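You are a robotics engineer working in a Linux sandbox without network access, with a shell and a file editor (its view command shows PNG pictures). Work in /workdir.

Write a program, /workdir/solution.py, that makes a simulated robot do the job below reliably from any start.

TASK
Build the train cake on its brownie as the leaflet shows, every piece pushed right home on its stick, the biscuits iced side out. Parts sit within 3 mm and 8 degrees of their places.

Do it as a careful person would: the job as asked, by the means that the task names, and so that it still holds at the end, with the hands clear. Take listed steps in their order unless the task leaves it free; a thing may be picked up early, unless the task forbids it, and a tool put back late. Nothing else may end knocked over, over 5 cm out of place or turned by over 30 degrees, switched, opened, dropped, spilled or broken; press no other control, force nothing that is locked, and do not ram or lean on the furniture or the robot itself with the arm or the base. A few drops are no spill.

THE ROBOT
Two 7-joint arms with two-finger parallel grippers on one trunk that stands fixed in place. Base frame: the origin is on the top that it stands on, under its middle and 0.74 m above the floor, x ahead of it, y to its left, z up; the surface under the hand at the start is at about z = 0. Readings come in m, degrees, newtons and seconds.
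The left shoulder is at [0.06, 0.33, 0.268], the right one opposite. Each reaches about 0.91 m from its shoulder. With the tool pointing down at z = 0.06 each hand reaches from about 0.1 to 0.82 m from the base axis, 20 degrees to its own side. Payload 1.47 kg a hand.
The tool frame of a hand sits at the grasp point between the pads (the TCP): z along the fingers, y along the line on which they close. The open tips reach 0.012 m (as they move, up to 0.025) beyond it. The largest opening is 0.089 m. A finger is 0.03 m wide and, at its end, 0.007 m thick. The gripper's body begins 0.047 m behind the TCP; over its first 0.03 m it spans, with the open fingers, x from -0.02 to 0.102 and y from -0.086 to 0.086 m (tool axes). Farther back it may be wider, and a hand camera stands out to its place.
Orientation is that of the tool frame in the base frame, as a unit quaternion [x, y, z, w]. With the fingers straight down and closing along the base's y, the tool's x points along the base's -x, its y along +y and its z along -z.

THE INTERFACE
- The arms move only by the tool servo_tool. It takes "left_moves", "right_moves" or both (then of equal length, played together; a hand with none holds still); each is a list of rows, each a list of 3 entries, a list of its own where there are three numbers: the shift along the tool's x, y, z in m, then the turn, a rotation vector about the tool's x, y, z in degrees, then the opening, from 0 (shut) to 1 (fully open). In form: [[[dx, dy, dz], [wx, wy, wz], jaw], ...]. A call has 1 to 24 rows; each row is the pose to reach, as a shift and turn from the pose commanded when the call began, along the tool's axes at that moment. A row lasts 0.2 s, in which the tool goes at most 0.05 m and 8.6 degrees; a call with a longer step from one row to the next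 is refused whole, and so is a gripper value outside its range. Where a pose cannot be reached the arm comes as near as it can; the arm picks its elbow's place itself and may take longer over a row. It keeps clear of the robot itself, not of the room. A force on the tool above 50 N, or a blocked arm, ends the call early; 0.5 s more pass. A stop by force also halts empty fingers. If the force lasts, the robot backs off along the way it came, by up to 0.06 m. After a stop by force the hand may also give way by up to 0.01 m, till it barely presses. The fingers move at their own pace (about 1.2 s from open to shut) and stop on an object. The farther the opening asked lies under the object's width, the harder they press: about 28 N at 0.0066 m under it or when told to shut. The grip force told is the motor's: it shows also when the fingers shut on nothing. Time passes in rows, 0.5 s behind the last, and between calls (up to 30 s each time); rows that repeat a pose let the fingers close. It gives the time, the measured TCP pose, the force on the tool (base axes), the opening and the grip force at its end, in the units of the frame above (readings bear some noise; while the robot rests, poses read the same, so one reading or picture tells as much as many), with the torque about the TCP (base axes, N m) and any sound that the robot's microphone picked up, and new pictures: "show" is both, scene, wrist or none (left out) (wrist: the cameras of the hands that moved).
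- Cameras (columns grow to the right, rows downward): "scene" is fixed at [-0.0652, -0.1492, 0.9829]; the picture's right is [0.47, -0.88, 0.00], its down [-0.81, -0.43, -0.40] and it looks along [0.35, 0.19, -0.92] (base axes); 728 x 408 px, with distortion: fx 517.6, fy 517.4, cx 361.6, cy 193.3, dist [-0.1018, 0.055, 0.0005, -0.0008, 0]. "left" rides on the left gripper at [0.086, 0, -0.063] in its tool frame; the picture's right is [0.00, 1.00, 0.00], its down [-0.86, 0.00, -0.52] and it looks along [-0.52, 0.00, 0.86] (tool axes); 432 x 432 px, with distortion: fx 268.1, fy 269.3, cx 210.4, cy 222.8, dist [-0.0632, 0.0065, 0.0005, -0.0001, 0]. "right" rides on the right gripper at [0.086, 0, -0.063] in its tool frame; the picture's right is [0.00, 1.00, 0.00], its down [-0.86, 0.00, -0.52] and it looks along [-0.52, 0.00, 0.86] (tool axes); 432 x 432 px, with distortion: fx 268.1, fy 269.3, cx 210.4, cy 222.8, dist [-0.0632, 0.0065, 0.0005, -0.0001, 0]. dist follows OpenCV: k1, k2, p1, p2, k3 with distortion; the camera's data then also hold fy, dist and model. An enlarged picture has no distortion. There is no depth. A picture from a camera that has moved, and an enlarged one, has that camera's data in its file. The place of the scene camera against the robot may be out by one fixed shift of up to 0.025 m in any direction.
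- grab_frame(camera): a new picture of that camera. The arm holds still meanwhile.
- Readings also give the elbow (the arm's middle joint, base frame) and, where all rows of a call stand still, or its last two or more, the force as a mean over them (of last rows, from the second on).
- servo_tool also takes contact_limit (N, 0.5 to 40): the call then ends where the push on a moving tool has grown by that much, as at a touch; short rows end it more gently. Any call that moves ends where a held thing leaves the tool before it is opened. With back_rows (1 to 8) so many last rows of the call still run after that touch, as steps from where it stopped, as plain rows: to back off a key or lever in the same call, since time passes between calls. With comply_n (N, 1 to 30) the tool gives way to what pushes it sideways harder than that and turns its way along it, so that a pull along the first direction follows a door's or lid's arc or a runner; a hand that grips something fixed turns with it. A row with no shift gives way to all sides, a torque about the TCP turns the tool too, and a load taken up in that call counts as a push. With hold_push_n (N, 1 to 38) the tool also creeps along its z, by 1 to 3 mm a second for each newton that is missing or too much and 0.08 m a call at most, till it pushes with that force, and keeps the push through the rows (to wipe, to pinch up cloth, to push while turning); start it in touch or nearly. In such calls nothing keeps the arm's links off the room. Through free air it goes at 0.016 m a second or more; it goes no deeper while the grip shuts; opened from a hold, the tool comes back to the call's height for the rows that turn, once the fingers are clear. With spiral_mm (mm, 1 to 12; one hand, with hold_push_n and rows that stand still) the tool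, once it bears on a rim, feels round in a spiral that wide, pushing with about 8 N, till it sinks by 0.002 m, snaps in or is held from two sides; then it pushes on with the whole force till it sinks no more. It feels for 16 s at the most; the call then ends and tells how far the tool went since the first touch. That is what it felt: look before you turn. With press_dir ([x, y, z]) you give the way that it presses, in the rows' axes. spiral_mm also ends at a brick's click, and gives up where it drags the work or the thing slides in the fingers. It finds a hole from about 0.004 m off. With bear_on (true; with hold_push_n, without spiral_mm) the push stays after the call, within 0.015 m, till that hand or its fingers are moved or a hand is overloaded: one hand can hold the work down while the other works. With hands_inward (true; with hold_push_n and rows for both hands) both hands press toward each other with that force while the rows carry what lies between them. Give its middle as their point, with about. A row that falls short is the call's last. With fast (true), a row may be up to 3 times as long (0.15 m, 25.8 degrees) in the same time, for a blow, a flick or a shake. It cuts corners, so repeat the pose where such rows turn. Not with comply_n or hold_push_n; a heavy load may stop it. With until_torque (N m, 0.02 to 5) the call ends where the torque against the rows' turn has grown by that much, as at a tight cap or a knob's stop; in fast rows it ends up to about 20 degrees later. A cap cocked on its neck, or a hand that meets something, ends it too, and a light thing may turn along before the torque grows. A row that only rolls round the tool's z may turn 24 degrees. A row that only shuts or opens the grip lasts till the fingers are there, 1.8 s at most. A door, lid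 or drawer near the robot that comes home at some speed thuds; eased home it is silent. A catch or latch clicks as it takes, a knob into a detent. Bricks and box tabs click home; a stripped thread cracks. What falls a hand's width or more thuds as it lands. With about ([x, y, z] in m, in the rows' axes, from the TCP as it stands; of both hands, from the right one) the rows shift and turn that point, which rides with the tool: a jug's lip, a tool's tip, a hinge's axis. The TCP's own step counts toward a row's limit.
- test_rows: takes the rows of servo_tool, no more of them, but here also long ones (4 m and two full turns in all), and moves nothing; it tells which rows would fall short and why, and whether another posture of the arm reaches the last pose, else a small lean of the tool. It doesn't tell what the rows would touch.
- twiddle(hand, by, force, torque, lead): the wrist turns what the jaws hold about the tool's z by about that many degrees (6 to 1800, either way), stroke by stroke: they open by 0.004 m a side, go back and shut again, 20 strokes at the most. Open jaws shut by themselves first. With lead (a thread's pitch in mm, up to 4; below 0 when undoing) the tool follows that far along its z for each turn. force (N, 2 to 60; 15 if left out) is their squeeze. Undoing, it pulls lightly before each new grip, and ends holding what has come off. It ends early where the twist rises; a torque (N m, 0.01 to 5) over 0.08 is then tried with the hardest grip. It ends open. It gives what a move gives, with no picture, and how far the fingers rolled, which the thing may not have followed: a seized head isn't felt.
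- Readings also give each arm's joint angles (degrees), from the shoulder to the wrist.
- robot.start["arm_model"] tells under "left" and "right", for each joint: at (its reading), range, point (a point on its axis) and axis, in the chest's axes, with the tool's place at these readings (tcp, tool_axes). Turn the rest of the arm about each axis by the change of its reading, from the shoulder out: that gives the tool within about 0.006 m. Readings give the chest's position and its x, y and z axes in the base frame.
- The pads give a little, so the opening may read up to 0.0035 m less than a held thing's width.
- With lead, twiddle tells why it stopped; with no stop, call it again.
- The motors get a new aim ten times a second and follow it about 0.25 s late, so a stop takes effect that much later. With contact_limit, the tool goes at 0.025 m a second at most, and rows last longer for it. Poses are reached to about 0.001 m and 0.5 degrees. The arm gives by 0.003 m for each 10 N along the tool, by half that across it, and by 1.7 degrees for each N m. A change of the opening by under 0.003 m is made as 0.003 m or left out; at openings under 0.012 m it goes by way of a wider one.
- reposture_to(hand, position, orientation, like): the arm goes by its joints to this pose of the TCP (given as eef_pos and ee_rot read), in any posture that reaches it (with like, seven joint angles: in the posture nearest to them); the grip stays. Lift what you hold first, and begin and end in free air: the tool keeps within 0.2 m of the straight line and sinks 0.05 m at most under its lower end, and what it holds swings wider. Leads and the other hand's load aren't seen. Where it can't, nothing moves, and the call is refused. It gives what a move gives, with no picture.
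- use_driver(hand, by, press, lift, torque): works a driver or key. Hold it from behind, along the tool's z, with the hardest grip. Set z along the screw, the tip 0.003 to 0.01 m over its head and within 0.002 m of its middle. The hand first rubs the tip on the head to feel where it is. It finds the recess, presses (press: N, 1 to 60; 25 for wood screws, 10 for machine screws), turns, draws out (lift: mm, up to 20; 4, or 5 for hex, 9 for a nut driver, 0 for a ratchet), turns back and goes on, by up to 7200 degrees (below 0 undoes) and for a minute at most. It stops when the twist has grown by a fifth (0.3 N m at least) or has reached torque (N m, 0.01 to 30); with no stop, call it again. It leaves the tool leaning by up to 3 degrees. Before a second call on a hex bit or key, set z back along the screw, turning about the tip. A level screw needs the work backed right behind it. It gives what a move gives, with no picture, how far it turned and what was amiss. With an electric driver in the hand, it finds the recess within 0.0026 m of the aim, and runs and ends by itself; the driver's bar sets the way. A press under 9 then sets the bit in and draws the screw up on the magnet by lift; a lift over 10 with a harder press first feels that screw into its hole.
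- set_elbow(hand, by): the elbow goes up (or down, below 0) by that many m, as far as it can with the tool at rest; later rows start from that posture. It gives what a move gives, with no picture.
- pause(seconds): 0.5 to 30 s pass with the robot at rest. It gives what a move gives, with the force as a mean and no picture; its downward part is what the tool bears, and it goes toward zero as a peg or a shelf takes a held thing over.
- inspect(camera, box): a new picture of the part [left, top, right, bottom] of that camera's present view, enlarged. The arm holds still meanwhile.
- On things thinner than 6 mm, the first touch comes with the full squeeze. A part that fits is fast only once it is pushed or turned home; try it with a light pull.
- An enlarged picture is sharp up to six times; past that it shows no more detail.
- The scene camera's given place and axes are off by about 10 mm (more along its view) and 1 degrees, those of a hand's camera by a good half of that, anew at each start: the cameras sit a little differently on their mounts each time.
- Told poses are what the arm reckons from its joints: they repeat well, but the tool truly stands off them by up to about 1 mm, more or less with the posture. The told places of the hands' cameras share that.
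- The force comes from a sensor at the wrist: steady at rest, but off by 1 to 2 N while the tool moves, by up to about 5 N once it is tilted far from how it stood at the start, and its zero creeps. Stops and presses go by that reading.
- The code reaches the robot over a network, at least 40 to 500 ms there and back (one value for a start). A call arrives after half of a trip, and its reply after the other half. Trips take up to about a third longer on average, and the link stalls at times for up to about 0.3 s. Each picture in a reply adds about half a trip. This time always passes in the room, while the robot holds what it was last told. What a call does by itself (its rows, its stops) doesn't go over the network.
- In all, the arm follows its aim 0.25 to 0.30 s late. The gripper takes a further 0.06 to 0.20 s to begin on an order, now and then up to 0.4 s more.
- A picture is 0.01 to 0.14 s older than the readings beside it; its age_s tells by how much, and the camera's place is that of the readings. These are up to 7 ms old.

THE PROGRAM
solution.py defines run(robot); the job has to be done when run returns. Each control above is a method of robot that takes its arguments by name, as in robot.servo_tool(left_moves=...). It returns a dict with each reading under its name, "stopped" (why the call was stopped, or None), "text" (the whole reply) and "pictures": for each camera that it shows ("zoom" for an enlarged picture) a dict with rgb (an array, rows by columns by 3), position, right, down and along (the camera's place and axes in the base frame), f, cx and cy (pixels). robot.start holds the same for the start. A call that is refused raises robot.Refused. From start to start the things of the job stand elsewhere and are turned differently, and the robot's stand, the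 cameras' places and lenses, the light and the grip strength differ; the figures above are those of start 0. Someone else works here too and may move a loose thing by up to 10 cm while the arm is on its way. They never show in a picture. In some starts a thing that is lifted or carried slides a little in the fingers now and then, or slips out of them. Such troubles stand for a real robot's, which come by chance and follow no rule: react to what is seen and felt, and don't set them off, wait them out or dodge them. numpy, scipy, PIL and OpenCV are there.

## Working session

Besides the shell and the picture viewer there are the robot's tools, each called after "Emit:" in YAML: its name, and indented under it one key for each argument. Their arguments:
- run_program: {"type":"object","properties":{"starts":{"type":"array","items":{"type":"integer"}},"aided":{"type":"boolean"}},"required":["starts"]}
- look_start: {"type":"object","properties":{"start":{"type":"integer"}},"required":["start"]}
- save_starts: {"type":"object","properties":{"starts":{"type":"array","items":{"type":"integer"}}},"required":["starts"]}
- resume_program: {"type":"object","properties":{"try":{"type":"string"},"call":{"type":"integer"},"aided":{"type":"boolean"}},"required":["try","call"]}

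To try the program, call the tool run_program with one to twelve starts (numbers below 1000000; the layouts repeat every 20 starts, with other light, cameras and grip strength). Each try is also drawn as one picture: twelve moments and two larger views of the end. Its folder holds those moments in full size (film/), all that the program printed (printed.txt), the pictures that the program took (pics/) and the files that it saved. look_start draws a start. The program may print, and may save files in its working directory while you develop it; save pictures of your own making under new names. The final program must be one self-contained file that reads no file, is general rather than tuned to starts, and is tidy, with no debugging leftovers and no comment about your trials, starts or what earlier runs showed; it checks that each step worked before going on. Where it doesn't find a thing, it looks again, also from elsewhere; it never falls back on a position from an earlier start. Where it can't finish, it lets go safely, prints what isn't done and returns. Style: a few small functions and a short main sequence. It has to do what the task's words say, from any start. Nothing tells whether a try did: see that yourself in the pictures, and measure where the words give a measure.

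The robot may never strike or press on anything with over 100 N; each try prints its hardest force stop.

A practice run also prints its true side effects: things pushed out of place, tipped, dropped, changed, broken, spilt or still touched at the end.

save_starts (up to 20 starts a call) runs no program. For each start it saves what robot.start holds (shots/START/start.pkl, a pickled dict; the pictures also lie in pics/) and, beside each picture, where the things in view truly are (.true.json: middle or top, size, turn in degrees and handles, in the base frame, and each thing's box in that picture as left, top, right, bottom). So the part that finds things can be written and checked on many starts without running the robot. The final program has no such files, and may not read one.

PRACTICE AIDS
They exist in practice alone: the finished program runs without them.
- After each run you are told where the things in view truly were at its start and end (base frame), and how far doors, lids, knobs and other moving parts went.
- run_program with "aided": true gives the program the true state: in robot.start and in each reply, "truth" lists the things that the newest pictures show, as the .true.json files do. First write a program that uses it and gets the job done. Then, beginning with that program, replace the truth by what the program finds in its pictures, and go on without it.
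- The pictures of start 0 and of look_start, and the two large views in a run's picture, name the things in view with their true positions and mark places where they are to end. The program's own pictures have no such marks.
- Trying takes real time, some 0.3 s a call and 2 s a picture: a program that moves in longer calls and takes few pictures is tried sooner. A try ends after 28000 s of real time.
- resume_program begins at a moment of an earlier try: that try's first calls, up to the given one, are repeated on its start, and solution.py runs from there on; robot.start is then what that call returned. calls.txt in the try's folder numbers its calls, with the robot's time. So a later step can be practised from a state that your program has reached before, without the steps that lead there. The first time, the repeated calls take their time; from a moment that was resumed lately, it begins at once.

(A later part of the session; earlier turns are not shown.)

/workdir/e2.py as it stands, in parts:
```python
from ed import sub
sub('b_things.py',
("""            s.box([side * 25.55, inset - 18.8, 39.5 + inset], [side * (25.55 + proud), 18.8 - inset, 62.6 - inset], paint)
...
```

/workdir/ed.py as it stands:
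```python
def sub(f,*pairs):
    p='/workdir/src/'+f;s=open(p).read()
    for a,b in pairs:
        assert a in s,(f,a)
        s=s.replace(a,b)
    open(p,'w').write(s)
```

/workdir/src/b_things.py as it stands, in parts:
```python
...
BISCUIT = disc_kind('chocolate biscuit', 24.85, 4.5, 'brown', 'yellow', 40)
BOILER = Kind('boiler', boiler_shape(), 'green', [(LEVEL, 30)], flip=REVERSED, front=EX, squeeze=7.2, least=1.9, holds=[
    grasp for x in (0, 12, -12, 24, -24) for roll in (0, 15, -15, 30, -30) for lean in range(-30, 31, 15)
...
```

Emit:
run_program:
  starts: [101,106,145,146,147,148,149,150,151,152,153,156]

```text
start 101: the program ran to its end; ended at 1087 s after 733 calls; force stops 0; side effects: none; picture: runs/064_start101/film.png
truly, at the start (base frame, m): brownie chassis middle [0.313, -0.066, 0.069], turned -90.0 degrees; small biscuit wheel middle [0.267, 0.082, 0.037], turned -83.0 degrees; large biscuit wheel middle [0.258, 0.166, 0.043], turned -83.0 degrees; ring sweet middle [0.249, 0.246, 0.035], turned -83.0 degrees; small biscuit wheel middle [0.245, -0.23, 0.037], turned -90.0 degrees; large biscuit wheel middle [0.245, -0.315, 0.043], turned -90.0 degrees; ring sweet middle [0.245, -0.395, 0.035], turned -90.0 degrees; swiss roll boiler middle [0.382, 0.102, 0.033], turned 150.0 degrees; chocolate biscuit middle [0.32, -0.395, 0.04], turned -90.0 degrees; cake cab middle [0.311, -0.203, 0.042], turned 61.0 degrees; chocolate roof middle [0.438, -0.268, 0.019], turned 67.0 degrees; wafer funnel middle [0.358, 0.229, 0.019], turned -117.0 degrees; gumdrop dome middle [0.292, -0.27, 0.028], turned -39.0 degrees; train cake leaflet middle [0.598, 0.017, 0.133], turned -88.0 degrees; second train cake board middle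 [0.325, -0.315, 0.016], turned -90.0 degrees; first train cake board middle [0.337, 0.175, 0.016], turned -83.0 degrees
truly, at the end (base frame, m): brownie chassis middle [0.314, -0.067, 0.069], turned -90.0 degrees; small biscuit wheel middle [0.267, -0.024, 0.036], turned -180.0 degrees; large biscuit wheel middle [0.371, -0.024, 0.042], turned -180.0 degrees; ring sweet middle [0.223, -0.047, 0.038], turned -90.0 degrees; small biscuit wheel middle [0.267, -0.11, 0.036], turned 0.0 degrees; large biscuit wheel middle [0.371, -0.11, 0.042], turned 0.0 degrees; ring sweet middle [0.223, -0.089, 0.038], turned 90.0 degrees; swiss roll boiler middle [0.281, -0.068, 0.081], turned -89.0 degrees; chocolate biscuit middle [0.232, -0.068, 0.082], turned -89.0 degrees; cake cab middle [0.374, -0.067, 0.09], turned 90.0 degrees; chocolate roof middle [0.374, -0.068, 0.135], turned 90.0 degrees; wafer funnel middle [0.262, -0.067, 0.117], turned -35.0 degrees; gumdrop dome middle [0.315, -0.068, 0.107], turned 42.0 degrees

start 106: the program ran to its end; ended at 1590 s after 828 calls; force stops 0; side effects: none; picture: runs/064_start106/film.png
truly, at the start (base frame, m): brownie chassis middle [0.253, 0.021, 0.069], turned -88.0 degrees; small biscuit wheel middle [0.194, 0.178, 0.037], turned -94.0 degrees; large biscuit wheel middle [0.2, 0.262, 0.043], turned -94.0 degrees; ring sweet middle [0.206, 0.342, 0.035], turned -94.0 degrees; small biscuit wheel middle [0.195, -0.13, 0.037], turned -90.0 degrees; large biscuit wheel middle [0.195, -0.215, 0.043], turned -90.0 degrees; ring sweet middle [0.195, -0.295, 0.035], turned -90.0 degrees; swiss roll boiler middle [0.382, 0.185, 0.033], turned -155.0 degrees; chocolate biscuit middle [0.27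, -0.295, 0.04], turned -90.0 degrees; cake cab middle [0.285, -0.11, 0.042], turned 162.0 degrees; chocolate roof middle [0.371, -0.232, 0.019], turned 100.0 degrees; wafer funnel middle [0.409, 0.314, 0.017], turned -123.0 degrees; gumdrop dome middle [0.386, -0.112, 0.028], turned -11.0 degrees; second train cake board middle [0.275, -0.215, 0.016], turned -90.0 degrees; train cake leaflet middle [0.547, 0.033, 0.133], turned -90.0 degrees; first train cake board middle [0.28, 0.257, 0.016], turned -94.0 degrees
truly, at the end (base frame, m): brownie chassis middle [0.266, 0.018, 0.069], turned -89.0 degrees; small biscuit wheel middle [0.218, 0.061, 0.036], turned -179.0 degrees; large biscuit wheel middle [0.322, 0.062, 0.042], turned -179.0 degrees; ring sweet middle [0.174, 0.038, 0.037], turned 91.0 degrees; small biscuit wheel middle [0.219, -0.026, 0.036], turned 1.0 degrees; large biscuit wheel middle [0.323, -0.024, 0.042], turned 1.0 degrees; ring sweet middle [0.175, -0.004, 0.038], turned -89.0 degrees; swiss roll boiler middle [0.233, 0.018, 0.081], turned -89.0 degrees; chocolate biscuit middle [0.184, 0.017, 0.082], turned -89.0 degrees; cake cab middle [0.325, 0.019, 0.09], turned -90.0 degrees; chocolate roof middle [0.326, 0.019, 0.135], turned 91.0 degrees; wafer funnel middle [0.214, 0.018, 0.117], turned -172.0 degrees; gumdrop dome middle [0.267, 0.019, 0.107], turned -138.0 degrees

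start 145: the program ran to its end; ended at 1229 s after 756 calls; force stops 0; side effects: none; picture: runs/064_start145/film.png
truly, at the start (base frame, m): brownie chassis middle [0.321, -0.004, 0.069], turned -91.0 degrees; small biscuit wheel middle [0.254, 0.136, 0.037], turned -84.0 degrees; large biscuit wheel middle [0.245, 0.22, 0.043], turned -84.0 degrees; ring sweet middle [0.236, 0.3, 0.035], turned -84.0 degrees; small biscuit wheel middle [0.245, -0.18, 0.037], turned -90.0 degrees; large biscuit wheel middle [0.245, -0.265, 0.043], turned -90.0 degrees; ring sweet middle [0.245, -0.345, 0.035], turned -90.0 degrees; swiss roll boiler middle [0.296, 0.236, 0.033], turned 14.0 degrees; chocolate biscuit middle [0.32, -0.345, 0.04], turned -90.0 degrees; cake cab middle [0.328, -0.184, 0.042], turned 116.0 degrees; chocolate roof middle [0.439, -0.151, 0.019], turned -167.0 degrees; wafer funnel middle [0.351, 0.138, 0.019], turned 66.0 degrees; gumdrop dome middle [0.507, -0.357, 0.011], turned 114.0 degrees; train cake leaflet middle [0.605, -0.025, 0.133], turned -90.0 degrees; second train cake board middle [0.325, -0.265, 0.016], turned -90.0 degrees; first train cake board middle [0.324, 0.229, 0.016], turned -84.0 degrees
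truly, at the end (base frame, m): brownie chassis middle [0.322, -0.003, 0.069], turned -91.0 degrees; small biscuit wheel middle [0.276, 0.041, 0.036], turned 179.0 degrees; large biscuit wheel middle [0.38, 0.04, 0.042], turned 179.0 degrees; ring sweet middle [0.231, 0.019, 0.037], turned -91.0 degrees; small biscuit wheel middle [0.275, -0.045, 0.036], turned -1.0 degrees; large biscuit wheel middle [0.379, -0.047, 0.042], turned -1.0 degrees; ring sweet middle [0.231, -0.023, 0.037], turned -91.0 degrees; swiss roll boiler middle [0.29, -0.003, 0.081], turned -91.0 degrees; chocolate biscuit middle [0.241, -0.002, 0.082], turned -91.0 degrees; cake cab middle [0.382, -0.004, 0.09], turned 90.0 degrees; chocolate roof middle [0.382, -0.004, 0.135], turned 89.0 degrees; wafer funnel middle [0.271, -0.003, 0.117], turned -160.0 degrees; gumdrop dome middle [0.324, -0.004, 0.107], turned 102.0 degrees

start 146: the program ran to its end; ended at 1481 s after 768 calls; force stops 0; side effects: none; picture: runs/064_start146/film.png
truly, at the start (base frame, m): brownie chassis middle [0.253, 0.021, 0.069], turned -88.0 degrees; small biscuit wheel middle [0.194, 0.178, 0.037], turned -94.0 degrees; large biscuit wheel middle [0.2, 0.262, 0.043], turned -94.0 degrees; ring sweet middle [0.206, 0.342, 0.035], turned -94.0 degrees; small biscuit wheel middle [0.195, -0.13, 0.037], turned -90.0 degrees; large biscuit wheel middle [0.195, -0.215, 0.043], turned -90.0 degrees; ring sweet middle [0.195, -0.295, 0.035], turned -90.0 degrees; swiss roll boiler middle [0.382, 0.185, 0.033], turned -155.0 degrees; chocolate biscuit middle [0.27, -0.295, 0.04], turned -90.0 degrees; cake cab middle [0.285, -0.11, 0.042], turned 162.0 degrees; chocolate roof middle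 [0.371, -0.232, 0.019], turned 100.0 degrees; wafer funnel middle [0.409, 0.314, 0.017], turned -123.0 degrees; gumdrop dome middle [0.386, -0.112, 0.028], turned -11.0 degrees; second train cake board middle [0.275, -0.215, 0.016], turned -90.0 degrees; train cake leaflet middle [0.547, 0.033, 0.133], turned -90.0 degrees; first train cake board middle [0.28, 0.257, 0.016], turned -94.0 degrees
truly, at the end (base frame, m): brownie chassis middle [0.256, 0.023, 0.069], turned -88.0 degrees; small biscuit wheel middle [0.207, 0.064, 0.036], turned -178.0 degrees; large biscuit wheel middle [0.311, 0.068, 0.042], turned -178.0 degrees; ring sweet middle [0.164, 0.04, 0.037], turned -88.0 degrees; small biscuit wheel middle [0.21, -0.022, 0.036], turned 2.0 degrees; large biscuit wheel middle [0.314, -0.018, 0.042], turned 2.0 degrees; ring sweet middle [0.165, -0.002, 0.037], turned -88.0 degrees; swiss roll boiler middle [0.223, 0.022, 0.081], turned -88.0 degrees; chocolate biscuit middle [0.174, 0.02, 0.082], turned -88.0 degrees; cake cab middle [0.316, 0.025, 0.09], turned -88.0 degrees; chocolate roof middle [0.316, 0.025, 0.135], turned 93.0 degrees; wafer funnel middle [0.204, 0.021, 0.117], turned 173.0 degrees; gumdrop dome middle [0.257, 0.023, 0.107], turned -138.0 degrees

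start 147: the program ran to its end; ended at 1119 s after 779 calls; force stops 0; side effects: none; picture: runs/064_start147/film.png
truly, at the start (base frame, m): brownie chassis middle [0.318, 0.064, 0.069], turned -91.0 degrees; small biscuit wheel middle [0.231, 0.234, 0.037], turned -92.0 degrees; large biscuit wheel middle [0.233, 0.319, 0.043], turned -92.0 degrees; small biscuit wheel middle [0.247, -0.098, 0.037], turned -90.0 degrees; large biscuit wheel middle [0.248, -0.183, 0.043], turned -90.0 degrees; ring sweet middle [0.248, -0.263, 0.035], turned -90.0 degrees; swiss roll boiler middle [0.389, 0.266, 0.033], turned -22.0 degrees; chocolate biscuit middle [0.323, -0.262, 0.04], turned -90.0 degrees; cake cab middle [0.313, -0.186, 0.042], turned -59.0 degrees; chocolate roof middle [0.311, -0.072, 0.019], turned 97.0 degrees; wafer funnel middle [0.469, 0.454, 0.03], turned 165.0 degrees; gumdrop dome middle [0.424, -0.225, 0.028], turned 129.0 degrees; second train cake board middle [0.328, -0.182, 0.016], turned -90.0 degrees; train cake leaflet middle [0.593, 0.092, 0.133], turned -88.0 degrees; first train cake board middle [0.313, 0.317, 0.016], turned -92.0 degrees
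truly, at the end (base frame, m): brownie chassis middle [0.32, 0.063, 0.069], turned -91.0 degrees; small biscuit wheel middle [0.274, 0.107, 0.036], turned 179.0 degrees; large biscuit wheel middle [0.378, 0.105, 0.042], turned 179.0 degrees; ring sweet middle [0.229, 0.086, 0.038], turned 89.0 degrees; small biscuit wheel middle [0.272, 0.021, 0.036], turned -1.0 degrees; large biscuit wheel middle [0.376, 0.019, 0.042], turned -1.0 degrees; ring sweet middle [0.228, 0.044, 0.037], turned -91.0 degrees; swiss roll boiler middle [0.287, 0.064, 0.081], turned -92.0 degrees; chocolate biscuit middle [0.238, 0.066, 0.082], turned -92.0 degrees; cake cab middle [0.38, 0.062, 0.09], turned 89.0 degrees; chocolate roof middle [0.379, 0.061, 0.135], turned 89.0 degrees; wafer funnel middle [0.268, 0.065, 0.117], turned 56.0 degrees; gumdrop dome middle [0.321, 0.062, 0.107], turned -138.0 degrees

start 148: the program ran to its end; ended at 1277 s after 762 calls; force stops 0; side effects: none; picture: runs/064_start148/film.png
truly, at the start (base frame, m): brownie chassis middle [0.256, -0.084, 0.069], turned -91.0 degrees; ring sweet middle [0.176, 0.24, 0.035], turned -86.0 degrees; small biscuit wheel middle [0.208, -0.234, 0.037], turned -94.0 degrees; large biscuit wheel middle [0.202, -0.319, 0.043], turned -94.0 degrees; ring sweet middle [0.197, -0.399, 0.035], turned -94.0 degrees; swiss roll boiler middle [0.311, 0.065, 0.033], turned 85.0 degrees; chocolate biscuit middle [0.272, -0.404, 0.04], turned -94.0 degrees; cake cab middle [0.303, -0.229, 0.042], turned -119.0 degrees; chocolate roof middle [0.347, -0.334, 0.019], turned -4.0 degrees; gumdrop dome middle [0.351, -0.415, 0.032], turned -94.0 degrees; train cake leaflet middle [0.534, -0.082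, 0.133], turned -91.0 degrees; second train cake board middle [0.282, -0.325, 0.016], turned -94.0 degrees; first train cake board middle [0.26, 0.165, 0.016], turned -86.0 degrees
truly, at the end (base frame, m): brownie chassis middle [0.257, -0.084, 0.069], turned -91.0 degrees; small biscuit wheel middle [0.21, -0.041, 0.036], turned 179.0 degrees; large biscuit wheel middle [0.314, -0.042, 0.042], turned 179.0 degrees; ring sweet middle [0.165, -0.062, 0.037], turned 89.0 degrees; small biscuit wheel middle [0.209, -0.127, 0.036], turned -1.0 degrees; large biscuit wheel middle [0.313, -0.128, 0.042], turned 0.0 degrees; ring sweet middle [0.165, -0.104, 0.037], turned 89.0 degrees; swiss roll boiler middle [0.224, -0.084, 0.081], turned -90.0 degrees; chocolate biscuit middle [0.175, -0.083, 0.082], turned -90.0 degrees; cake cab middle [0.317, -0.084, 0.09], turned -90.0 degrees; chocolate roof middle [0.316, -0.085, 0.135], turned -90.0 degrees; wafer funnel middle [0.205, -0.083, 0.117], turned -62.0 degrees; gumdrop dome middle [0.258, -0.083, 0.107], turned 72.0 degrees; second train cake board middle [0.282, -0.325, 0.016], turned -94.0 degrees

start 149: the program ran to its end; ended at 1233 s after 803 calls; force stops 0; side effects: none; picture: runs/064_start149/film.png
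truly, at the start (base frame, m): brownie chassis middle [0.26, 0.014, 0.069], turned -96.0 degrees; small biscuit wheel middle [0.194, 0.178, 0.037], turned -97.0 degrees; large biscuit wheel middle [0.204, 0.263, 0.043], turned -97.0 degrees; ring sweet middle [0.213, 0.342, 0.035], turned -97.0 degrees; small biscuit wheel middle [0.203, -0.137, 0.037], turned -96.0 degrees; large biscuit wheel middle [0.194, -0.222, 0.043], turned -96.0 degrees; ring sweet middle [0.185, -0.301, 0.035], turned -96.0 degrees; swiss roll boiler middle [0.371, 0.189, 0.033], turned 21.0 degrees; chocolate biscuit middle [0.26, -0.309, 0.04], turned -96.0 degrees; cake cab middle [0.259, -0.137, 0.042], turned 77.0 degrees; chocolate roof middle [0.381, -0.257, 0.019], turned -93.0 degrees; wafer funnel middle [0.302, 0.345, 0.019], turned -53.0 degrees; gumdrop dome middle [0.36, -0.135, 0.028], turned -9.0 degrees; second train cake board middle [0.273, -0.23, 0.016], turned -96.0 degrees; train cake leaflet middle [0.539, 0.0, 0.133], turned -90.0 degrees; first train cake board middle [0.283, 0.253, 0.016], turned -97.0 degrees
truly, at the end (base frame, m): brownie chassis middle [0.262, 0.012, 0.069], turned -95.0 degrees; small biscuit wheel middle [0.219, 0.06, 0.036], turned 175.0 degrees; large biscuit wheel middle [0.323, 0.05, 0.042], turned 175.0 degrees; ring sweet middle [0.173, 0.042, 0.037], turned 84.0 degrees; small biscuit wheel middle [0.211, -0.026, 0.036], turned -5.0 degrees; large biscuit wheel middle [0.314, -0.036, 0.042], turned -5.0 degrees; ring sweet middle [0.169, 0.0, 0.038], turned -96.0 degrees; swiss roll boiler middle [0.229, 0.015, 0.081], turned -95.0 degrees; chocolate biscuit middle [0.181, 0.02, 0.082], turned -95.0 degrees; cake cab middle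 [0.321, 0.007, 0.09], turned 85.0 degrees; chocolate roof middle [0.322, 0.006, 0.135], turned -96.0 degrees; wafer funnel middle [0.21, 0.017, 0.117], turned 4.0 degrees; gumdrop dome middle [0.263, 0.013, 0.107], turned -139.0 degrees

start 150: the program ran to its end; ended at 1198 s after 737 calls; force stops 0; side effects: none; picture: runs/064_start150/film.png
truly, at the start (base frame, m): brownie chassis middle [0.32, -0.087, 0.069], turned -92.0 degrees; small biscuit wheel middle [0.255, 0.083, 0.037], turned -95.0 degrees; large biscuit wheel middle [0.262, 0.168, 0.043], turned -95.0 degrees; ring sweet middle [0.268, 0.248, 0.035], turned -95.0 degrees; small biscuit wheel middle [0.23, -0.243, 0.037], turned -87.0 degrees; large biscuit wheel middle [0.235, -0.328, 0.043], turned -87.0 degrees; ring sweet middle [0.239, -0.408, 0.035], turned -87.0 degrees; swiss roll boiler middle [0.38, 0.131, 0.033], turned 71.0 degrees; chocolate biscuit middle [0.314, -0.404, 0.04], turned -87.0 degrees; cake cab middle [0.345, -0.246, 0.042], turned 42.0 degrees; chocolate roof middle [0.38, -0.325, 0.019], turned 3.0 degrees; wafer funnel middle [0.415, 0.209, 0.019], turned -85.0 degrees; gumdrop dome middle [0.311, -0.341, 0.028], turned 125.0 degrees; train cake leaflet middle [0.587, -0.113, 0.133], turned -88.0 degrees; first train cake board middle [0.342, 0.162, 0.016], turned -95.0 degrees; second train cake board middle [0.315, -0.323, 0.016], turned -87.0 degrees
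truly, at the end (base frame, m): brownie chassis middle [0.321, -0.086, 0.069], turned -92.0 degrees; small biscuit wheel middle [0.276, -0.041, 0.036], turned 178.0 degrees; large biscuit wheel middle [0.38, -0.044, 0.042], turned 178.0 degrees; ring sweet middle [0.23, -0.062, 0.037], turned -92.0 degrees; small biscuit wheel middle [0.273, -0.127, 0.036], turned -2.0 degrees; large biscuit wheel middle [0.377, -0.131, 0.042], turned -2.0 degrees; ring sweet middle [0.229, -0.104, 0.038], turned 88.0 degrees; swiss roll boiler middle [0.288, -0.085, 0.081], turned -91.0 degrees; chocolate biscuit middle [0.239, -0.084, 0.082], turned -91.0 degrees; cake cab middle [0.381, -0.088, 0.09], turned 88.0 degrees; chocolate roof middle [0.381, -0.088, 0.135], turned 89.0 degrees; wafer funnel middle [0.269, -0.085, 0.117], turned 72.0 degrees; gumdrop dome middle [0.322, -0.086, 0.107], turned -142.0 degrees; second train cake board middle [0.315, -0.323, 0.016], turned -87.0 degrees

start 151: the program ran to its end; ended at 1009 s after 712 calls; force stops 0; side effects: none; picture: runs/064_start151/film.png
truly, at the start (base frame, m): brownie chassis middle [0.25, 0.064, 0.069], turned -91.0 degrees; small biscuit wheel middle [0.195, 0.23, 0.037], turned -90.0 degrees; large biscuit wheel middle [0.195, 0.315, 0.043], turned -90.0 degrees; ring sweet middle [0.195, 0.395, 0.035], turned -90.0 degrees; small biscuit wheel middle [0.189, -0.09, 0.037], turned -87.0 degrees; large biscuit wheel middle [0.193, -0.175, 0.043], turned -87.0 degrees; ring sweet middle [0.196, -0.255, 0.035], turned -87.0 degrees; swiss roll boiler middle [0.282, 0.255, 0.033], turned -113.0 degrees; chocolate biscuit middle [0.271, -0.251, 0.04], turned -87.0 degrees; cake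 cab middle [0.272, -0.078, 0.042], turned 74.0 degrees; chocolate roof middle [0.338, -0.173, 0.019], turned 3.0 degrees; wafer funnel middle [0.411, 0.27, 0.013], turned -95.0 degrees; gumdrop dome middle [0.268, -0.174, 0.028], turned -30.0 degrees; train cake leaflet middle [0.55, 0.072, 0.133], turned -90.0 degrees; second train cake board middle [0.272, -0.171, 0.016], turned -87.0 degrees; first train cake board middle [0.275, 0.315, 0.016], turned -90.0 degrees
truly, at the end (base frame, m): brownie chassis middle [0.251, 0.063, 0.069], turned -91.0 degrees; small biscuit wheel middle [0.205, 0.108, 0.036], turned 179.0 degrees; large biscuit wheel middle [0.309, 0.105, 0.042], turned 179.0 degrees; ring sweet middle [0.16, 0.087, 0.037], turned 89.0 degrees; small biscuit wheel middle [0.203, 0.021, 0.036], turned -1.0 degrees; large biscuit wheel middle [0.307, 0.019, 0.042], turned -1.0 degrees; ring sweet middle [0.159, 0.045, 0.037], turned -91.0 degrees; swiss roll boiler middle [0.218, 0.064, 0.081], turned -92.0 degrees; chocolate biscuit middle [0.169, 0.065, 0.082], turned -92.0 degrees; cake cab middle [0.311, 0.062, 0.09], turned 88.0 degrees; chocolate roof middle [0.311, 0.062, 0.135], turned 89.0 degrees; wafer funnel middle [0.2, 0.064, 0.117], turned -28.0 degrees; gumdrop dome middle [0.253, 0.063, 0.107], turned 36.0 degrees; first train cake board middle [0.275, 0.315, 0.016], turned -90.0 degrees

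start 152: the program ran to its end; ended at 1086 s after 711 calls; force stops 0; side effects: none; picture: runs/064_start152/film.png
truly, at the start (base frame, m): brownie chassis middle [0.276, -0.077, 0.069], turned -102.0 degrees; small biscuit wheel middle [0.195, 0.08, 0.037], turned -90.0 degrees; large biscuit wheel middle [0.195, 0.165, 0.043], turned -90.0 degrees; ring sweet middle [0.195, 0.245, 0.035], turned -90.0 degrees; small biscuit wheel middle [0.197, -0.245, 0.037], turned -91.0 degrees; large biscuit wheel middle [0.196, -0.33, 0.043], turned -91.0 degrees; swiss roll boiler middle [0.378, 0.09, 0.033], turned 98.0 degrees; chocolate biscuit middle [0.27, -0.411, 0.04], turned -91.0 degrees; cake cab middle [0.337, -0.252, 0.042], turned -91.0 degrees; chocolate roof middle [0.381, -0.349, 0.019], turned -3.0 degrees; wafer funnel middle [0.27, 0.148, 0.019], turned 28.0 degrees; gumdrop dome middle [0.27, -0.255, 0.028], turned 173.0 degrees; train cake leaflet middle [0.555, -0.075, 0.133], turned -90.0 degrees; second train cake board middle [0.276, -0.331, 0.016], turned -91.0 degrees; first train cake board middle [0.275, 0.165, 0.016], turned -90.0 degrees
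truly, at the end (base frame, m): brownie chassis middle [0.28, -0.078, 0.069], turned -102.0 degrees; small biscuit wheel middle [0.243, -0.026, 0.036], turned 168.0 degrees; large biscuit wheel middle [0.345, -0.047, 0.042], turned 168.0 degrees; ring sweet middle [0.195, -0.038, 0.037], turned -102.0 degrees; small biscuit wheel middle [0.226, -0.11, 0.036], turned -12.0 degrees; large biscuit wheel middle [0.327, -0.131, 0.042], turned -12.0 degrees; ring sweet middle [0.186, -0.08, 0.037], turned 78.0 degrees; swiss roll boiler middle [0.248, -0.071, 0.081], turned -101.0 degrees; chocolate biscuit middle [0.2, -0.062, 0.082], turned -101.0 degrees; cake cab middle [0.339, -0.089, 0.09], turned -101.0 degrees; chocolate roof middle [0.339, -0.09, 0.135], turned 79.0 degrees; wafer funnel middle [0.23, -0.068, 0.117], turned -150.0 degrees; gumdrop dome middle [0.282, -0.077, 0.107], turned -114.0 degrees; second train cake board middle [0.276, -0.331, 0.016], turned -91.0 degrees

start 153: the program ran to its end; ended at 1060 s after 757 calls; force stops 0; side effects: none; picture: runs/064_start153/film.png
truly, at the start (base frame, m): brownie chassis middle [0.262, 0.024, 0.069], turned -92.0 degrees; small biscuit wheel middle [0.184, 0.183, 0.037], turned -93.0 degrees; large biscuit wheel middle [0.188, 0.268, 0.043], turned -93.0 degrees; small biscuit wheel middle [0.207, -0.14, 0.037], turned -86.0 degrees; large biscuit wheel middle [0.212, -0.225, 0.043], turned -86.0 degrees; ring sweet middle [0.217, -0.305, 0.035], turned -86.0 degrees; swiss roll boiler middle [0.292, 0.254, 0.033], turned 91.0 degrees; chocolate biscuit middle [0.292, -0.3, 0.04], turned -86.0 degrees; cake cab middle [0.27, -0.232, 0.042], turned 81.0 degrees; chocolate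 roof middle [0.345, -0.188, 0.019], turned 102.0 degrees; wafer funnel middle [0.396, 0.35, 0.013], turned -102.0 degrees; gumdrop dome middle [0.328, -0.289, 0.028], turned -10.0 degrees; train cake leaflet middle [0.536, 0.04, 0.133], turned -90.0 degrees; second train cake board middle [0.292, -0.22, 0.016], turned -86.0 degrees; first train cake board middle [0.268, 0.264, 0.016], turned -93.0 degrees
truly, at the end (base frame, m): brownie chassis middle [0.263, 0.026, 0.069], turned -91.0 degrees; small biscuit wheel middle [0.217, 0.07, 0.036], turned 179.0 degrees; large biscuit wheel middle [0.321, 0.068, 0.042], turned 179.0 degrees; ring sweet middle [0.172, 0.049, 0.037], turned -91.0 degrees; small biscuit wheel middle [0.215, -0.016, 0.036], turned -1.0 degrees; large biscuit wheel middle [0.319, -0.019, 0.042], turned -1.0 degrees; ring sweet middle [0.171, 0.007, 0.037], turned -91.0 degrees; swiss roll boiler middle [0.231, 0.027, 0.081], turned -92.0 degrees; chocolate biscuit middle [0.182, 0.028, 0.082], turned -92.0 degrees; cake cab middle [0.323, 0.025, 0.09], turned 89.0 degrees; chocolate roof middle [0.324, 0.024, 0.135], turned 88.0 degrees; wafer funnel middle [0.212, 0.028, 0.117], turned 104.0 degrees; gumdrop dome middle [0.265, 0.026, 0.107], turned -159.0 degrees

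start 156: the program ran to its end; ended at 1175 s after 797 calls; force stops 0; side effects: none; picture: runs/064_start156/film.png
truly, at the start (base frame, m): brownie chassis middle [0.271, -0.018, 0.069], turned -86.0 degrees; small biscuit wheel middle [0.209, 0.131, 0.037], turned -85.0 degrees; large biscuit wheel middle [0.202, 0.215, 0.043], turned -85.0 degrees; ring sweet middle [0.195, 0.295, 0.035], turned -85.0 degrees; small biscuit wheel middle [0.202, -0.177, 0.037], turned -96.0 degrees; large biscuit wheel middle [0.193, -0.262, 0.043], turned -96.0 degrees; ring sweet middle [0.184, -0.341, 0.035], turned -96.0 degrees; swiss roll boiler middle [0.367, 0.144, 0.033], turned -9.0 degrees; chocolate biscuit middle [0.259, -0.349, 0.04], turned -96.0 degrees; cake cab middle [0.351, -0.171, 0.042], turned 79.0 degrees; chocolate roof middle [0.337, -0.283, 0.019], turned -6.0 degrees; wafer funnel middle [0.289, 0.239, 0.019], turned -115.0 degrees; gumdrop dome middle [0.264, -0.196, 0.028], turned -62.0 degrees; train cake leaflet middle [0.532, -0.041, 0.133], turned -94.0 degrees; first train cake board middle [0.282, 0.222, 0.016], turned -85.0 degrees; second train cake board middle [0.272, -0.27, 0.016], turned -96.0 degrees
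truly, at the end (base frame, m): brownie chassis middle [0.272, -0.02, 0.069], turned -85.0 degrees; small biscuit wheel middle [0.222, 0.02, 0.036], turned -175.0 degrees; large biscuit wheel middle [0.326, 0.028, 0.042], turned -175.0 degrees; ring sweet middle [0.179, -0.006, 0.037], turned -85.0 degrees; small biscuit wheel middle [0.229, -0.066, 0.036], turned 5.0 degrees; large biscuit wheel middle [0.333, -0.058, 0.042], turned 5.0 degrees; ring sweet middle [0.183, -0.048, 0.037], turned 95.0 degrees; swiss roll boiler middle [0.239, -0.022, 0.081], turned -86.0 degrees; chocolate biscuit middle [0.19, -0.026, 0.082], turned -86.0 degrees; cake cab middle [0.332, -0.015, 0.09], turned 95.0 degrees; chocolate roof middle [0.332, -0.015, 0.135], turned -86.0 degrees; wafer funnel middle [0.221, -0.024, 0.117], turned -24.0 degrees; gumdrop dome middle [0.273, -0.02, 0.107], turned -178.0 degrees
```

```bash
cd /workdir; grep TROUBLE runs/064_start*/log.txt | cut -c1-200; cat runs/064_start*/printed.txt; for f in runs/064_start*/log.txt; do echo $f; awk '/===== boiler [0-9]/{p=1} /===== boiler door/{p=0} /===== cab/{p=1} /===== roof/{p=0} p && (/ grip /||/in hand/)' $f | cut -c6-110 | sed 's/@\[[^]]*\]//' | tr '\n' ';' | sed 's/  */ /g' | cut -c1-900; echo; done
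```

```text
runs/064_start101/log.txt
 grip 46.80 48.1/2.7 48.1/2.9 48.1/3.0 48.1/3.3; grip 46.80 48.1/3.0 48.1/2.7 48.1/2.3 48.1/2.9; grip 46.80 48.1/2.8 48.1/2.6 48.1/2.9 48.1/2.5; in hand 0.84 12 d<[0.4 -0.0 1.5] [-0.3 -0.2 -0.3]> 2.40; in hand 0.84 12 d<[-0.0 -0.4 0.7] [0.2 0.2 -0.0]> 2.90; in hand 0.83 12 d<[0.1 0.4 0.7] [0.1 -0.2 0.1]> 3.20; grip 45.90 46.7/2.3 46.7/2.5 46.7/2.2 46.7/1.9; grip 45.90 46.7/1.8 46.7/2.1 46.7/1.8 46.7/1.9; grip 45.90 46.7/2.1 46.7/2.0 46.7/2.0 46.7/2.3; in hand 0.92 1 d<[0.2 0.0 -0.1] [-0.1 -0.2 0.2]> 2.10; in hand 0.92 1 d<[0.3 -0.1 -0.1] [0.0 0.1 -0.1]> 2.20; in hand 0.92 1 d<[-0.0 0.1 0.1] [0.0 0.0 0.0]> 1.90;

runs/064_start106/log.txt
 grip 46.80 48.1/2.5 48.1/2.4 48.1/2.7 48.1/3.0; grip 46.80 48.1/2.0 48.1/2.5 48.1/2.6 48.1/2.1; grip 46.80 48.1/2.9 48.1/2.8 48.1/2.4 48.1/2.2; in hand 0.85 12 d<[0.5 -0.2 2.6] [-2.3 -0.3 -0.1]> 2.60; in hand 0.82 12 d<[0.3 0.3 -0.3] [0.3 -0.1 0.1]> 2.00; in hand 0.83 12 d<[0.1 0.2 -0.0] [-0.3 0.1 -0.1]> 2.30; grip 45.90 47.3/3.2 47.3/2.4 47.3/2.5 47.3/2.4; grip 45.90 46.7/2.7 46.7/2.1 46.7/1.7 46.7/2.3; grip 45.90 46.7/2.1 46.7/1.9 46.7/2.5 46.7/2.4; in hand 0.94 1 d<[0.4 -0.1 -0.3] [0.1 0.2 0.4]> 2.60; in hand 0.92 1 d<[0.1 0.1 0.1] [0.2 0.2 0.2]> 2.20; in hand 0.93 1 d<[0.3 -0.2 -0.1] [-0.0 0.2 -0.1]> 2.50;

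runs/064_start145/log.txt
 grip 46.80 48.1/2.7 48.1/2.4 48.1/2.4 48.1/2.0; grip 46.80 48.1/2.0 48.1/1.9 48.1/2.4 48.1/2.3; grip 46.80 48.1/1.7 48.1/1.8 48.1/2.0 48.1/1.9; in hand 0.79 12 d<[0.3 -0.0 3.1] [1.9 -0.4 0.0]> 1.40; in hand 0.82 12 d<[0.2 -0.1 0.5] [0.1 0.3 0.0]> 1.70; in hand 0.80 12 d<[0.4 0.2 -0.2] [0.0 -0.1 0.1]> 2.20; grip 45.90 46.6/2.8 46.6/3.3 46.6/2.6 46.6/2.4; grip 45.90 46.6/2.1 46.6/2.3 46.6/1.4 46.6/2.3; grip 45.90 46.6/2.0 46.6/1.0 46.6/1.9 46.6/2.7; in hand 0.94 1 d<[-0.1 0.3 0.3] [0.1 -0.1 0.8]> 1.70; in hand 0.89 1 d<[0.2 0.0 -0.5] [0.1 0.3 0.3]> 2.20; in hand 0.88 12 d<[-0.0 -0.0 0.4] [0.1 0.1 0.0]> 1.80;

runs/064_start146/log.txt
 grip 46.80 48.0/2.7 48.0/2.8 48.0/3.5 48.0/2.7; grip 46.80 48.0/2.2 48.0/2.4 48.0/2.8 48.0/2.7; grip 46.80 48.0/2.7 48.0/2.7 48.0/2.5 48.0/2.9; in hand 0.87 12 d<[0.0 0.5 3.6] [-1.7 -0.3 -0.0]> 2.80; in hand 0.80 12 d<[0.7 -0.0 2.0] [-4.3 0.0 -0.1]> 2.50; in hand 0.82 12 d<[-0.2 0.1 -0.1] [-0.0 -0.2 -0.1]> 2.70; grip 45.90 46.8/2.9 46.8/2.8 46.8/2.6 46.8/2.9; grip 45.90 46.3/1.7 46.3/2.0 46.3/2.3 46.3/2.0; grip 45.90 46.3/2.0 46.3/2.3 46.3/1.1 46.3/2.8; in hand 0.92 1 d<[0.7 0.3 0.5] [0.1 0.2 -0.1]> 2.00; in hand 0.90 1 d<[-0.2 -0.2 3.0] [0.1 -0.4 -0.2]> 1.80; in hand 0.87 2 d<[0.2 -0.2 0.2] [0.1 0.0 0.0]> 1.70;

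runs/064_start147/log.txt
 grip 46.80 47.7/2.6 47.7/2.7 47.7/2.7 47.7/2.7; grip 46.80 47.7/1.8 47.7/2.0 47.7/2.3 47.7/2.1; grip 46.80 47.7/2.0 47.7/1.8 47.7/2.5 47.7/2.7; in hand 0.80 12 d<[0.9 0.0 3.1] [2.0 -0.4 0.1]> 1.80; in hand 0.82 12 d<[0.0 0.4 0.2] [-0.1 0.1 -0.0]> 1.90; in hand 0.82 12 d<[0.0 -0.1 -0.4] [-0.0 0.0 -0.1]> 1.70; grip 45.90 46.8/2.0 46.8/2.5 46.8/2.5 46.8/2.8; grip 45.90 46.4/2.4 46.4/1.8 46.4/1.8 46.4/1.3; grip 45.90 46.4/1.4 46.4/2.1 46.4/2.4 46.4/1.0; in hand 0.94 1 d<[0.5 0.3 0.1] [0.2 0.1 0.4]> 1.70; in hand 0.94 1 d<[0.4 -0.4 0.1] [-0.1 0.1 0.1]> 1.70; in hand 0.93 1 d<[-0.1 0.1 0.0] [0.1 0.0 -0.0]> 2.10;

runs/064_start148/log.txt
 grip 46.80 48.4/2.6 48.4/2.9 48.4/2.9 48.4/2.6; grip 46.80 48.1/2.8 48.1/2.0 48.1/2.4 48.1/1.9; grip 46.80 48.1/2.2 48.1/2.2 48.1/2.0 48.1/2.2; in hand 0.81 12 d<[0.0 0.1 1.3] [-2.2 -0.2 -0.2]> 2.20; in hand 0.81 12 d<[0.2 0.4 -0.4] [-0.2 -0.1 -0.0]> 2.10; in hand 0.81 12 d<[0.1 -0.3 0.2] [-0.1 -0.0 -0.0]> 2.30; grip 45.90 46.8/2.3 46.8/1.3 46.8/1.9 46.8/1.7; grip 45.90 46.8/1.1 46.8/1.8 46.8/1.9 46.8/1.3; grip 45.90 46.8/1.2 46.8/1.4 46.8/1.7 46.8/1.4; in hand 0.94 1 d<[-0.2 -0.2 0.1] [-0.1 0.1 0.1]> 1.60; in hand 0.89 1 d<[-0.1 0.2 -0.4] [0.1 -0.1 -0.0]> 2.10; in hand 0.88 2 d<[0.3 -0.3 0.2] [-0.0 0.4 -0.1]> 0.90;

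runs/064_start149/log.txt
 grip 46.80 47.5/2.3 47.9/2.7 47.9/2.7 47.5/2.8; grip 46.80 47.5/1.9 47.5/2.2 47.5/2.6 47.5/1.9; grip 46.80 47.5/2.0 47.5/1.9 47.5/2.6 47.5/1.7; in hand 0.76 12 d<[0.6 -0.2 2.6] [-1.8 -0.5 0.3]> 2.10; in hand 0.81 12 d<[-0.0 0.3 0.3] [-0.5 0.2 0.0]> 1.60; in hand 0.81 12 d<[0.1 0.1 -0.5] [-0.1 0.1 -0.0]> 2.10; grip 45.90 46.8/1.9 46.8/2.4 46.8/2.4 46.8/2.3; grip 45.90 46.8/1.8 46.8/2.2 46.8/2.3 46.8/2.5; grip 45.90 46.8/1.4 46.8/2.4 46.8/2.6 46.8/2.2; in hand 0.87 12 d<[-0.3 0.1 0.3] [0.0 -0.0 -0.4]> 2.10; in hand 0.86 12 d<[0.3 0.1 -0.5] [-0.0 0.1 -0.2]> 1.70; in hand 0.85 12 d<[-0.1 0.1 -0.0] [-0.1 0.1 -0.0]> 1.80;

runs/064_start150/log.txt
 grip 46.80 48.0/2.6 48.0/3.3 48.0/3.1 48.0/3.2; grip 46.80 47.7/2.9 47.7/2.7 47.7/2.9 47.7/2.8; grip 46.80 47.7/2.7 47.7/3.7 47.7/2.8 47.7/2.9; in hand 0.86 12 d<[0.2 -0.3 0.7] [0.5 -0.6 -0.4]> 2.40; in hand 0.85 12 d<[0.8 0.1 0.9] [0.1 0.3 -0.1]> 2.90; in hand 0.83 12 d<[-0.4 0.3 -0.1] [0.2 0.1 0.1]> 1.90; grip 45.90 46.8/1.7 46.8/2.3 46.8/1.7 46.8/2.0; grip 45.90 46.8/1.2 46.8/1.4 46.8/1.2 46.8/2.0; grip 45.90 46.8/1.4 46.8/1.7 46.8/1.4 46.8/1.5; in hand 0.89 1 d<[0.5 -0.7 0.2] [-0.1 0.2 -0.0]> 1.90; in hand 0.89 1 d<[-0.7 -0.0 -0.2] [0.1 0.1 0.0]> 2.20; in hand 0.90 1 d<[0.5 -0.0 -0.1] [0.3 0.1 0.1]> 1.80;

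runs/064_start151/log.txt
 grip 46.80 48.3/2.8 48.3/3.1 48.3/2.8 48.3/2.9; grip 46.80 47.9/2.1 47.9/2.0 47.9/2.4 47.9/2.6; grip 46.80 47.9/2.4 47.9/2.3 47.9/2.7 47.9/2.2; in hand 0.82 12 d<[1.3 0.2 2.6] [-1.0 -0.8 0.1]> 2.30; in hand 0.82 12 d<[-0.2 0.2 0.9] [-0.6 -0.1 -0.3]> 2.40; in hand 0.81 12 d<[-0.1 -0.2 0.4] [-0.3 0.1 0.3]> 3.10; grip 45.90 46.5/1.5 46.5/2.2 46.5/2.1 46.5/2.3; grip 45.90 46.5/1.8 46.5/1.7 46.5/1.5 46.5/2.0; grip 45.90 46.5/1.5 46.5/1.0 46.5/2.1 46.5/1.5; in hand 0.94 1 d<[-0.0 0.5 0.1] [-0.0 0.2 0.2]> 1.60; in hand 0.96 1 d<[0.1 0.1 -0.1] [0.1 -0.0 -0.0]> 1.80; in hand 0.93 1 d<[0.4 -0.1 0.0] [-0.1 0.0 -0.1]> 1.60;

runs/064_start152/log.txt
 grip 46.80 48.5/2.7 48.5/2.9 48.5/2.9 48.5/2.4; grip 46.80 48.5/2.7 48.5/2.2 48.5/2.4 48.5/2.0; grip 46.80 48.5/2.6 48.5/2.5 48.5/2.1 48.5/2.2; in hand 0.80 12 d<[1.3 -0.4 5.4] [0.1 -0.5 -0.2]> 2.70; in hand 0.81 12 d<[0.2 -0.1 3.6] [-0.3 -0.1 -0.2]> 2.20; in hand 0.84 12 d<[-0.4 0.2 0.9] [0.2 -0.0 -0.0]> 2.20; grip 45.90 47.4/2.8 47.4/2.6 47.4/3.2 47.4/2.4; grip 45.90 46.6/2.4 46.6/2.4 46.6/2.4 46.6/2.2; grip 45.90 46.6/2.2 46.6/2.1 46.6/2.4 46.6/1.9; in hand 0.89 1 d<[0.6 -0.1 0.2] [0.0 0.2 -0.2]> 2.50; in hand 0.87 12 d<[-0.1 -0.2 -0.4] [0.0 -0.0 -0.0]> 2.10; in hand 0.88 3 d<[0.2 0.0 0.2] [0.1 0.1 0.1]> 2.70;

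runs/064_start153/log.txt
 grip 46.80 47.6/2.1 47.6/3.0 47.6/2.3 47.6/2.2; grip 46.80 47.6/2.0 47.6/1.8 47.6/1.9 47.6/2.4; grip 46.80 47.6/2.0 47.6/2.6 47.6/2.5 47.6/2.1; in hand 0.80 12 d<[-0.3 0.2 3.1] [-1.6 0.1 -0.2]> 2.10; in hand 0.81 12 d<[0.4 0.3 -0.3] [-0.3 -0.0 -0.1]> 1.80; in hand 0.81 12 d<[0.1 -0.1 0.3] [-0.0 -0.1 0.1]> 2.20; grip 45.90 46.7/1.5 46.7/1.8 46.7/2.1 46.7/2.4; grip 45.90 46.4/1.9 46.4/1.4 46.4/1.1 46.4/1.5; grip 45.90 46.4/1.8 46.4/1.2 46.4/1.8 46.4/1.1; in hand 0.93 1 d<[0.1 -0.3 0.1] [0.1 -0.1 0.2]> 1.50; in hand 0.93 1 d<[-0.2 0.1 0.0] [-0.0 0.1 0.1]> 1.70; in hand 0.94 1 d<[0.2 0.0 -0.0] [-0.1 0.0 0.0]> 1.30;

runs/064_start156/log.txt
 grip 46.80 48.3/2.9 48.3/2.7 48.3/2.3 48.3/2.5; grip 46.80 48.3/2.2 48.3/2.1 48.0/2.0 48.0/2.2; grip 46.80 48.0/1.6 48.3/2.0 48.3/1.7 48.3/1.8; in hand 0.78 12 d<[-0.0 0.6 7.4] [-0.1 -0.5 0.4]> 2.40; in hand 0.79 12 d<[0.5 0.1 6.8] [-2.2 0.8 0.1]> 2.10; in hand 0.83 12 d<[0.0 -0.1 0.4] [-0.1 0.1 -0.2]> 1.90; in hand 0.77 12 d<[0.4 0.1 -0.7] [-0.1 -0.3 0.1]> 2.10; grip 45.90 47.2/2.1 47.2/1.7 47.2/1.7 47.2/1.3; grip 45.90 46.7/1.4 46.7/0.9 46.7/1.1 46.7/1.5; grip 45.90 46.7/1.0 46.7/1.7 46.7/1.6 46.7/1.3; in hand 0.95 1 d<[-0.3 0.2 0.3] [0.3 -0.0 0.5]> 1.20; in hand 0.92 1 d<[0.3 -0.0 -0.6] [-0.1 -0.1 0.1]> 0.90; in hand 0.94 1 d<[0.1 0.1 0.1] [0.0 0.1 0.1]> 1.20;
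```

```bash
cd /workdir && PYTHONPATH=. python - <<'E'
from ed import sub
sub('b_things.py',("squeeze=7.2, least=1.9","squeeze=7.8, least=1.9"))
E
python strip.py; sed -n 1,172p final.py
```

```text
1777 lines; 0 over 130; 0 over 120
longest functions [(20, 'feel_along'), (21, 'locate'), (23, 'mount'), (24, 'match_edges'), (24, 'search'), (25, 'sight_load'), (26, 'cast'), (26, 'line_up'), (27, 'choose'), (29, 'survey')]
"""Builds the train cake: finds each piece with the hand cameras, pushes it home on its stick and checks it."""
import collections
import contextlib
import functools
import itertools

import cv2
import numpy as np
from scipy.spatial.transform import Rotation

MM = 0.001
FULL_OPENING = 0.0888
CAMERA = np.array([0.086, 0, -0.063])  # in the tool's frame
EX, EY, EZ = np.eye(3)


# ---------------------------------------------------------------- poses and solids

def unit(v):
    return v / np.maximum(np.linalg.norm(v, axis=-1, keepdims=True), 1e-12)


def across(axis):
    """Two unit vectors square to an axis and to each other."""
    u = unit(np.cross(axis, EZ if abs(axis[2]) < 0.9 else EX))
    return u, np.cross(axis, u)


def pose(position, axes=np.eye(3)):
    T = np.eye(4)
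    T[:3, :3], T[:3, 3] = axes, position
    return T


def shift(*mm):
    return pose(np.ravel(mm) * MM)


def turn(axis, degrees):
    return pose(0, Rotation.from_rotvec(axis * np.radians(degrees)).as_matrix())


def lifted(T, height):
    return pose(EZ * height) @ T


def upright(T):
    """The pose set flat on the table."""
    return pose(T[:3, 3] * [1, 1, 0]) @ turn(EZ, np.degrees(np.arctan2(T[1, 0], T[0, 0])))


def apply(T, points):
    return points @ T[:3, :3].T + T[:3, 3]


def rotvec(axes):
    return Rotation.from_matrix(axes).as_rotvec()


def apart(A, B):
    """How far two poses lie apart, in m and degrees."""
    cosine = (np.trace(A[:3, :3].T @ B[:3, :3]) - 1) / 2
    return np.linalg.norm(A[:3, 3] - B[:3, 3]), np.degrees(np.arccos(np.clip(cosine, -1, 1)))


def within(A, B, mm, degrees):
    return all(np.less(apart(A, B), (mm * MM, degrees)))


def spaced(length, step):
    """Fractions that spread points evenly along a length."""
    n = max(2, round(length / step))
    return (np.arange(n)[:, None] + 0.5) / n


inv = np.linalg.inv


class Shape:
    """Painted boxes and cones, given in mm, with points along their edges. A smooth shape shows its outline only."""

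    def __init__(self, step, smooth=False):
        self.step, self.smooth, self.boxes, self.cones, self.edges = step * MM, smooth, [], [], []
        self.low, self.high = np.full(3, np.inf), np.full(3, -np.inf)

    def grow(self, low, high):
        self.low, self.high = np.minimum(self.low, low), np.maximum(self.high, high)
        self.centre, self.radius = (self.low + self.high) / 2, np.linalg.norm(self.high - self.low) / 2

    def box(self, a, b, paint):
        low, high = np.minimum(a, b) * MM, np.maximum(a, b) * MM
        self.boxes.append((low, high, paint))
        self.grow(low, high)
        size = high - low
        for axis in np.flatnonzero(size > 2.1 * MM):
            ends = [{0} if i == axis else {0, 1} if size[i] > 1.2 * MM else {0.5} for i in range(3)]
            t = spaced(size[axis], self.step)
            for corner in itertools.product(*ends):
                self.edges.append((low + (corner + t * np.eye(3)[axis]) * size, np.eye(3)[axis] + 0 * t))

    def lathe(self, origin, axis, profile, paint, rims=()):
        """A body of revolution from (height, radius) pairs; rims are the pairs that show as an edge."""
        origin, profile = np.array(origin) * MM, np.array(profile) * MM
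        for (h0, r0), (h1, r1) in zip(profile, profile[1:]):
            self.cones.append((origin + h0 * axis, axis, h1 - h0, r0, r1, paint))
        for h, r in profile:
            self.grow(origin + h * axis - r * (1 - abs(axis)), origin + h * axis + r * (1 - abs(axis)))
        u, v = across(axis)
        for h, r in profile[list(rims)]:
            t = 2 * np.pi * spaced(max(2 * np.pi * r, 10 * self.step), self.step)
            self.edges.append((origin + h * axis + r * (np.cos(t) * u + np.sin(t) * v), np.cos(t) * v - np.sin(t) * u))

    def outline(self, eye):
        """Points and directions of all edges and of the cones' silhouettes, as seen from eye."""
        edges = list(self.edges)
        for origin, axis, length, r0, r1, _ in self.cones:
            height = (eye - origin) @ axis
            out = eye - origin - height * axis
            c = (r0 + (r1 - r0) * height / length) / max(np.linalg.norm(out), 1e-9)
            if length > 1.4 * MM and abs(c) < 0.98:
                t = spaced(length, self.step)
                for sign in (1, -1):
                    side = c * unit(out) + sign * np.sqrt(1 - c * c) * np.cross(axis, unit(out))
                    run = length * axis + (r1 - r0) * side
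                    edges.append((origin + r0 * side + t * run, unit(run) + 0 * t))
        return [np.concatenate(part) for part in zip(*edges)]

    def cast(self, eye, rays):
        """For each ray from eye: how many of its lengths away it first meets the shape, and the paint there."""
        depth, paints = np.full(len(rays), np.inf), np.full(len(rays), '', 'U8')

        def meet(t, hit, paint):
            hit = hit & (t > 0) & (t < depth)
            depth[hit], paints[hit] = t[hit], paint

        with np.errstate(all='ignore'):
            for low, high, paint in self.boxes:
                a, b = (low - eye)[:, None] / rays.T, (high - eye)[:, None] / rays.T
                near, far = np.minimum(a, b), np.maximum(a, b)
                near = np.maximum(np.maximum(near[0], near[1]), near[2])
                meet(near, (near < far[0]) & (near < far[1]) & (near < far[2]), paint)
            squared = (rays * rays).sum(1)
            for origin, axis, length, r0, r1, paint in self.cones:
                eye_h, ray_h, slope = (eye - origin) @ axis, rays @ axis, (r1 - r0) / length
                out, eye_r = eye - origin - eye_h * axis, r0 + slope * eye_h
                a, b, c = squared - ray_h ** 2, rays @ out, out @ out
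                A, B = a - (slope * ray_h) ** 2, b - eye_r * slope * ray_h
                t = (-B - np.sqrt(B * B - A * (c - eye_r ** 2))) / A
                meet(t, abs(eye_h + t * ray_h - length / 2) <= length / 2, paint)
                for h, r in ((0, r0), (length, r1)):
                    t = (h - eye_h) / ray_h
                    meet(t, (a * t + 2 * b) * t + c <= r * r, paint)
        return depth, paints

    def distance(self, points):
        """How far points lie outside the shape (below 0: inside). Mere markings are left out."""
        def outside(*beyond):
            return np.sqrt(sum(np.maximum(b, 0) ** 2 for b in beyond)) + np.minimum(np.maximum.reduce(beyond), 0)

        found = [outside(*(abs(points - (low + high) / 2) - (high - low) / 2).T)
                 for low, high, _ in self.boxes if min(high - low) > 1.1 * MM]
        for origin, axis, length, r0, r1, _ in self.cones:
            if length > 1.1 * MM:
                h = (points - origin) @ axis
                r = np.sqrt(np.maximum(((points - origin) ** 2).sum(1) - h * h, 0))
                found.append(outside(abs(h - length / 2) - length / 2, r - np.interp(h, (0, length), (r0, r1))))
        return np.minimum.reduce(found)


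# ---------------------------------------------------------------- what the things look like

def add_stick(shape, foot, axis, length, paint='white'):
```

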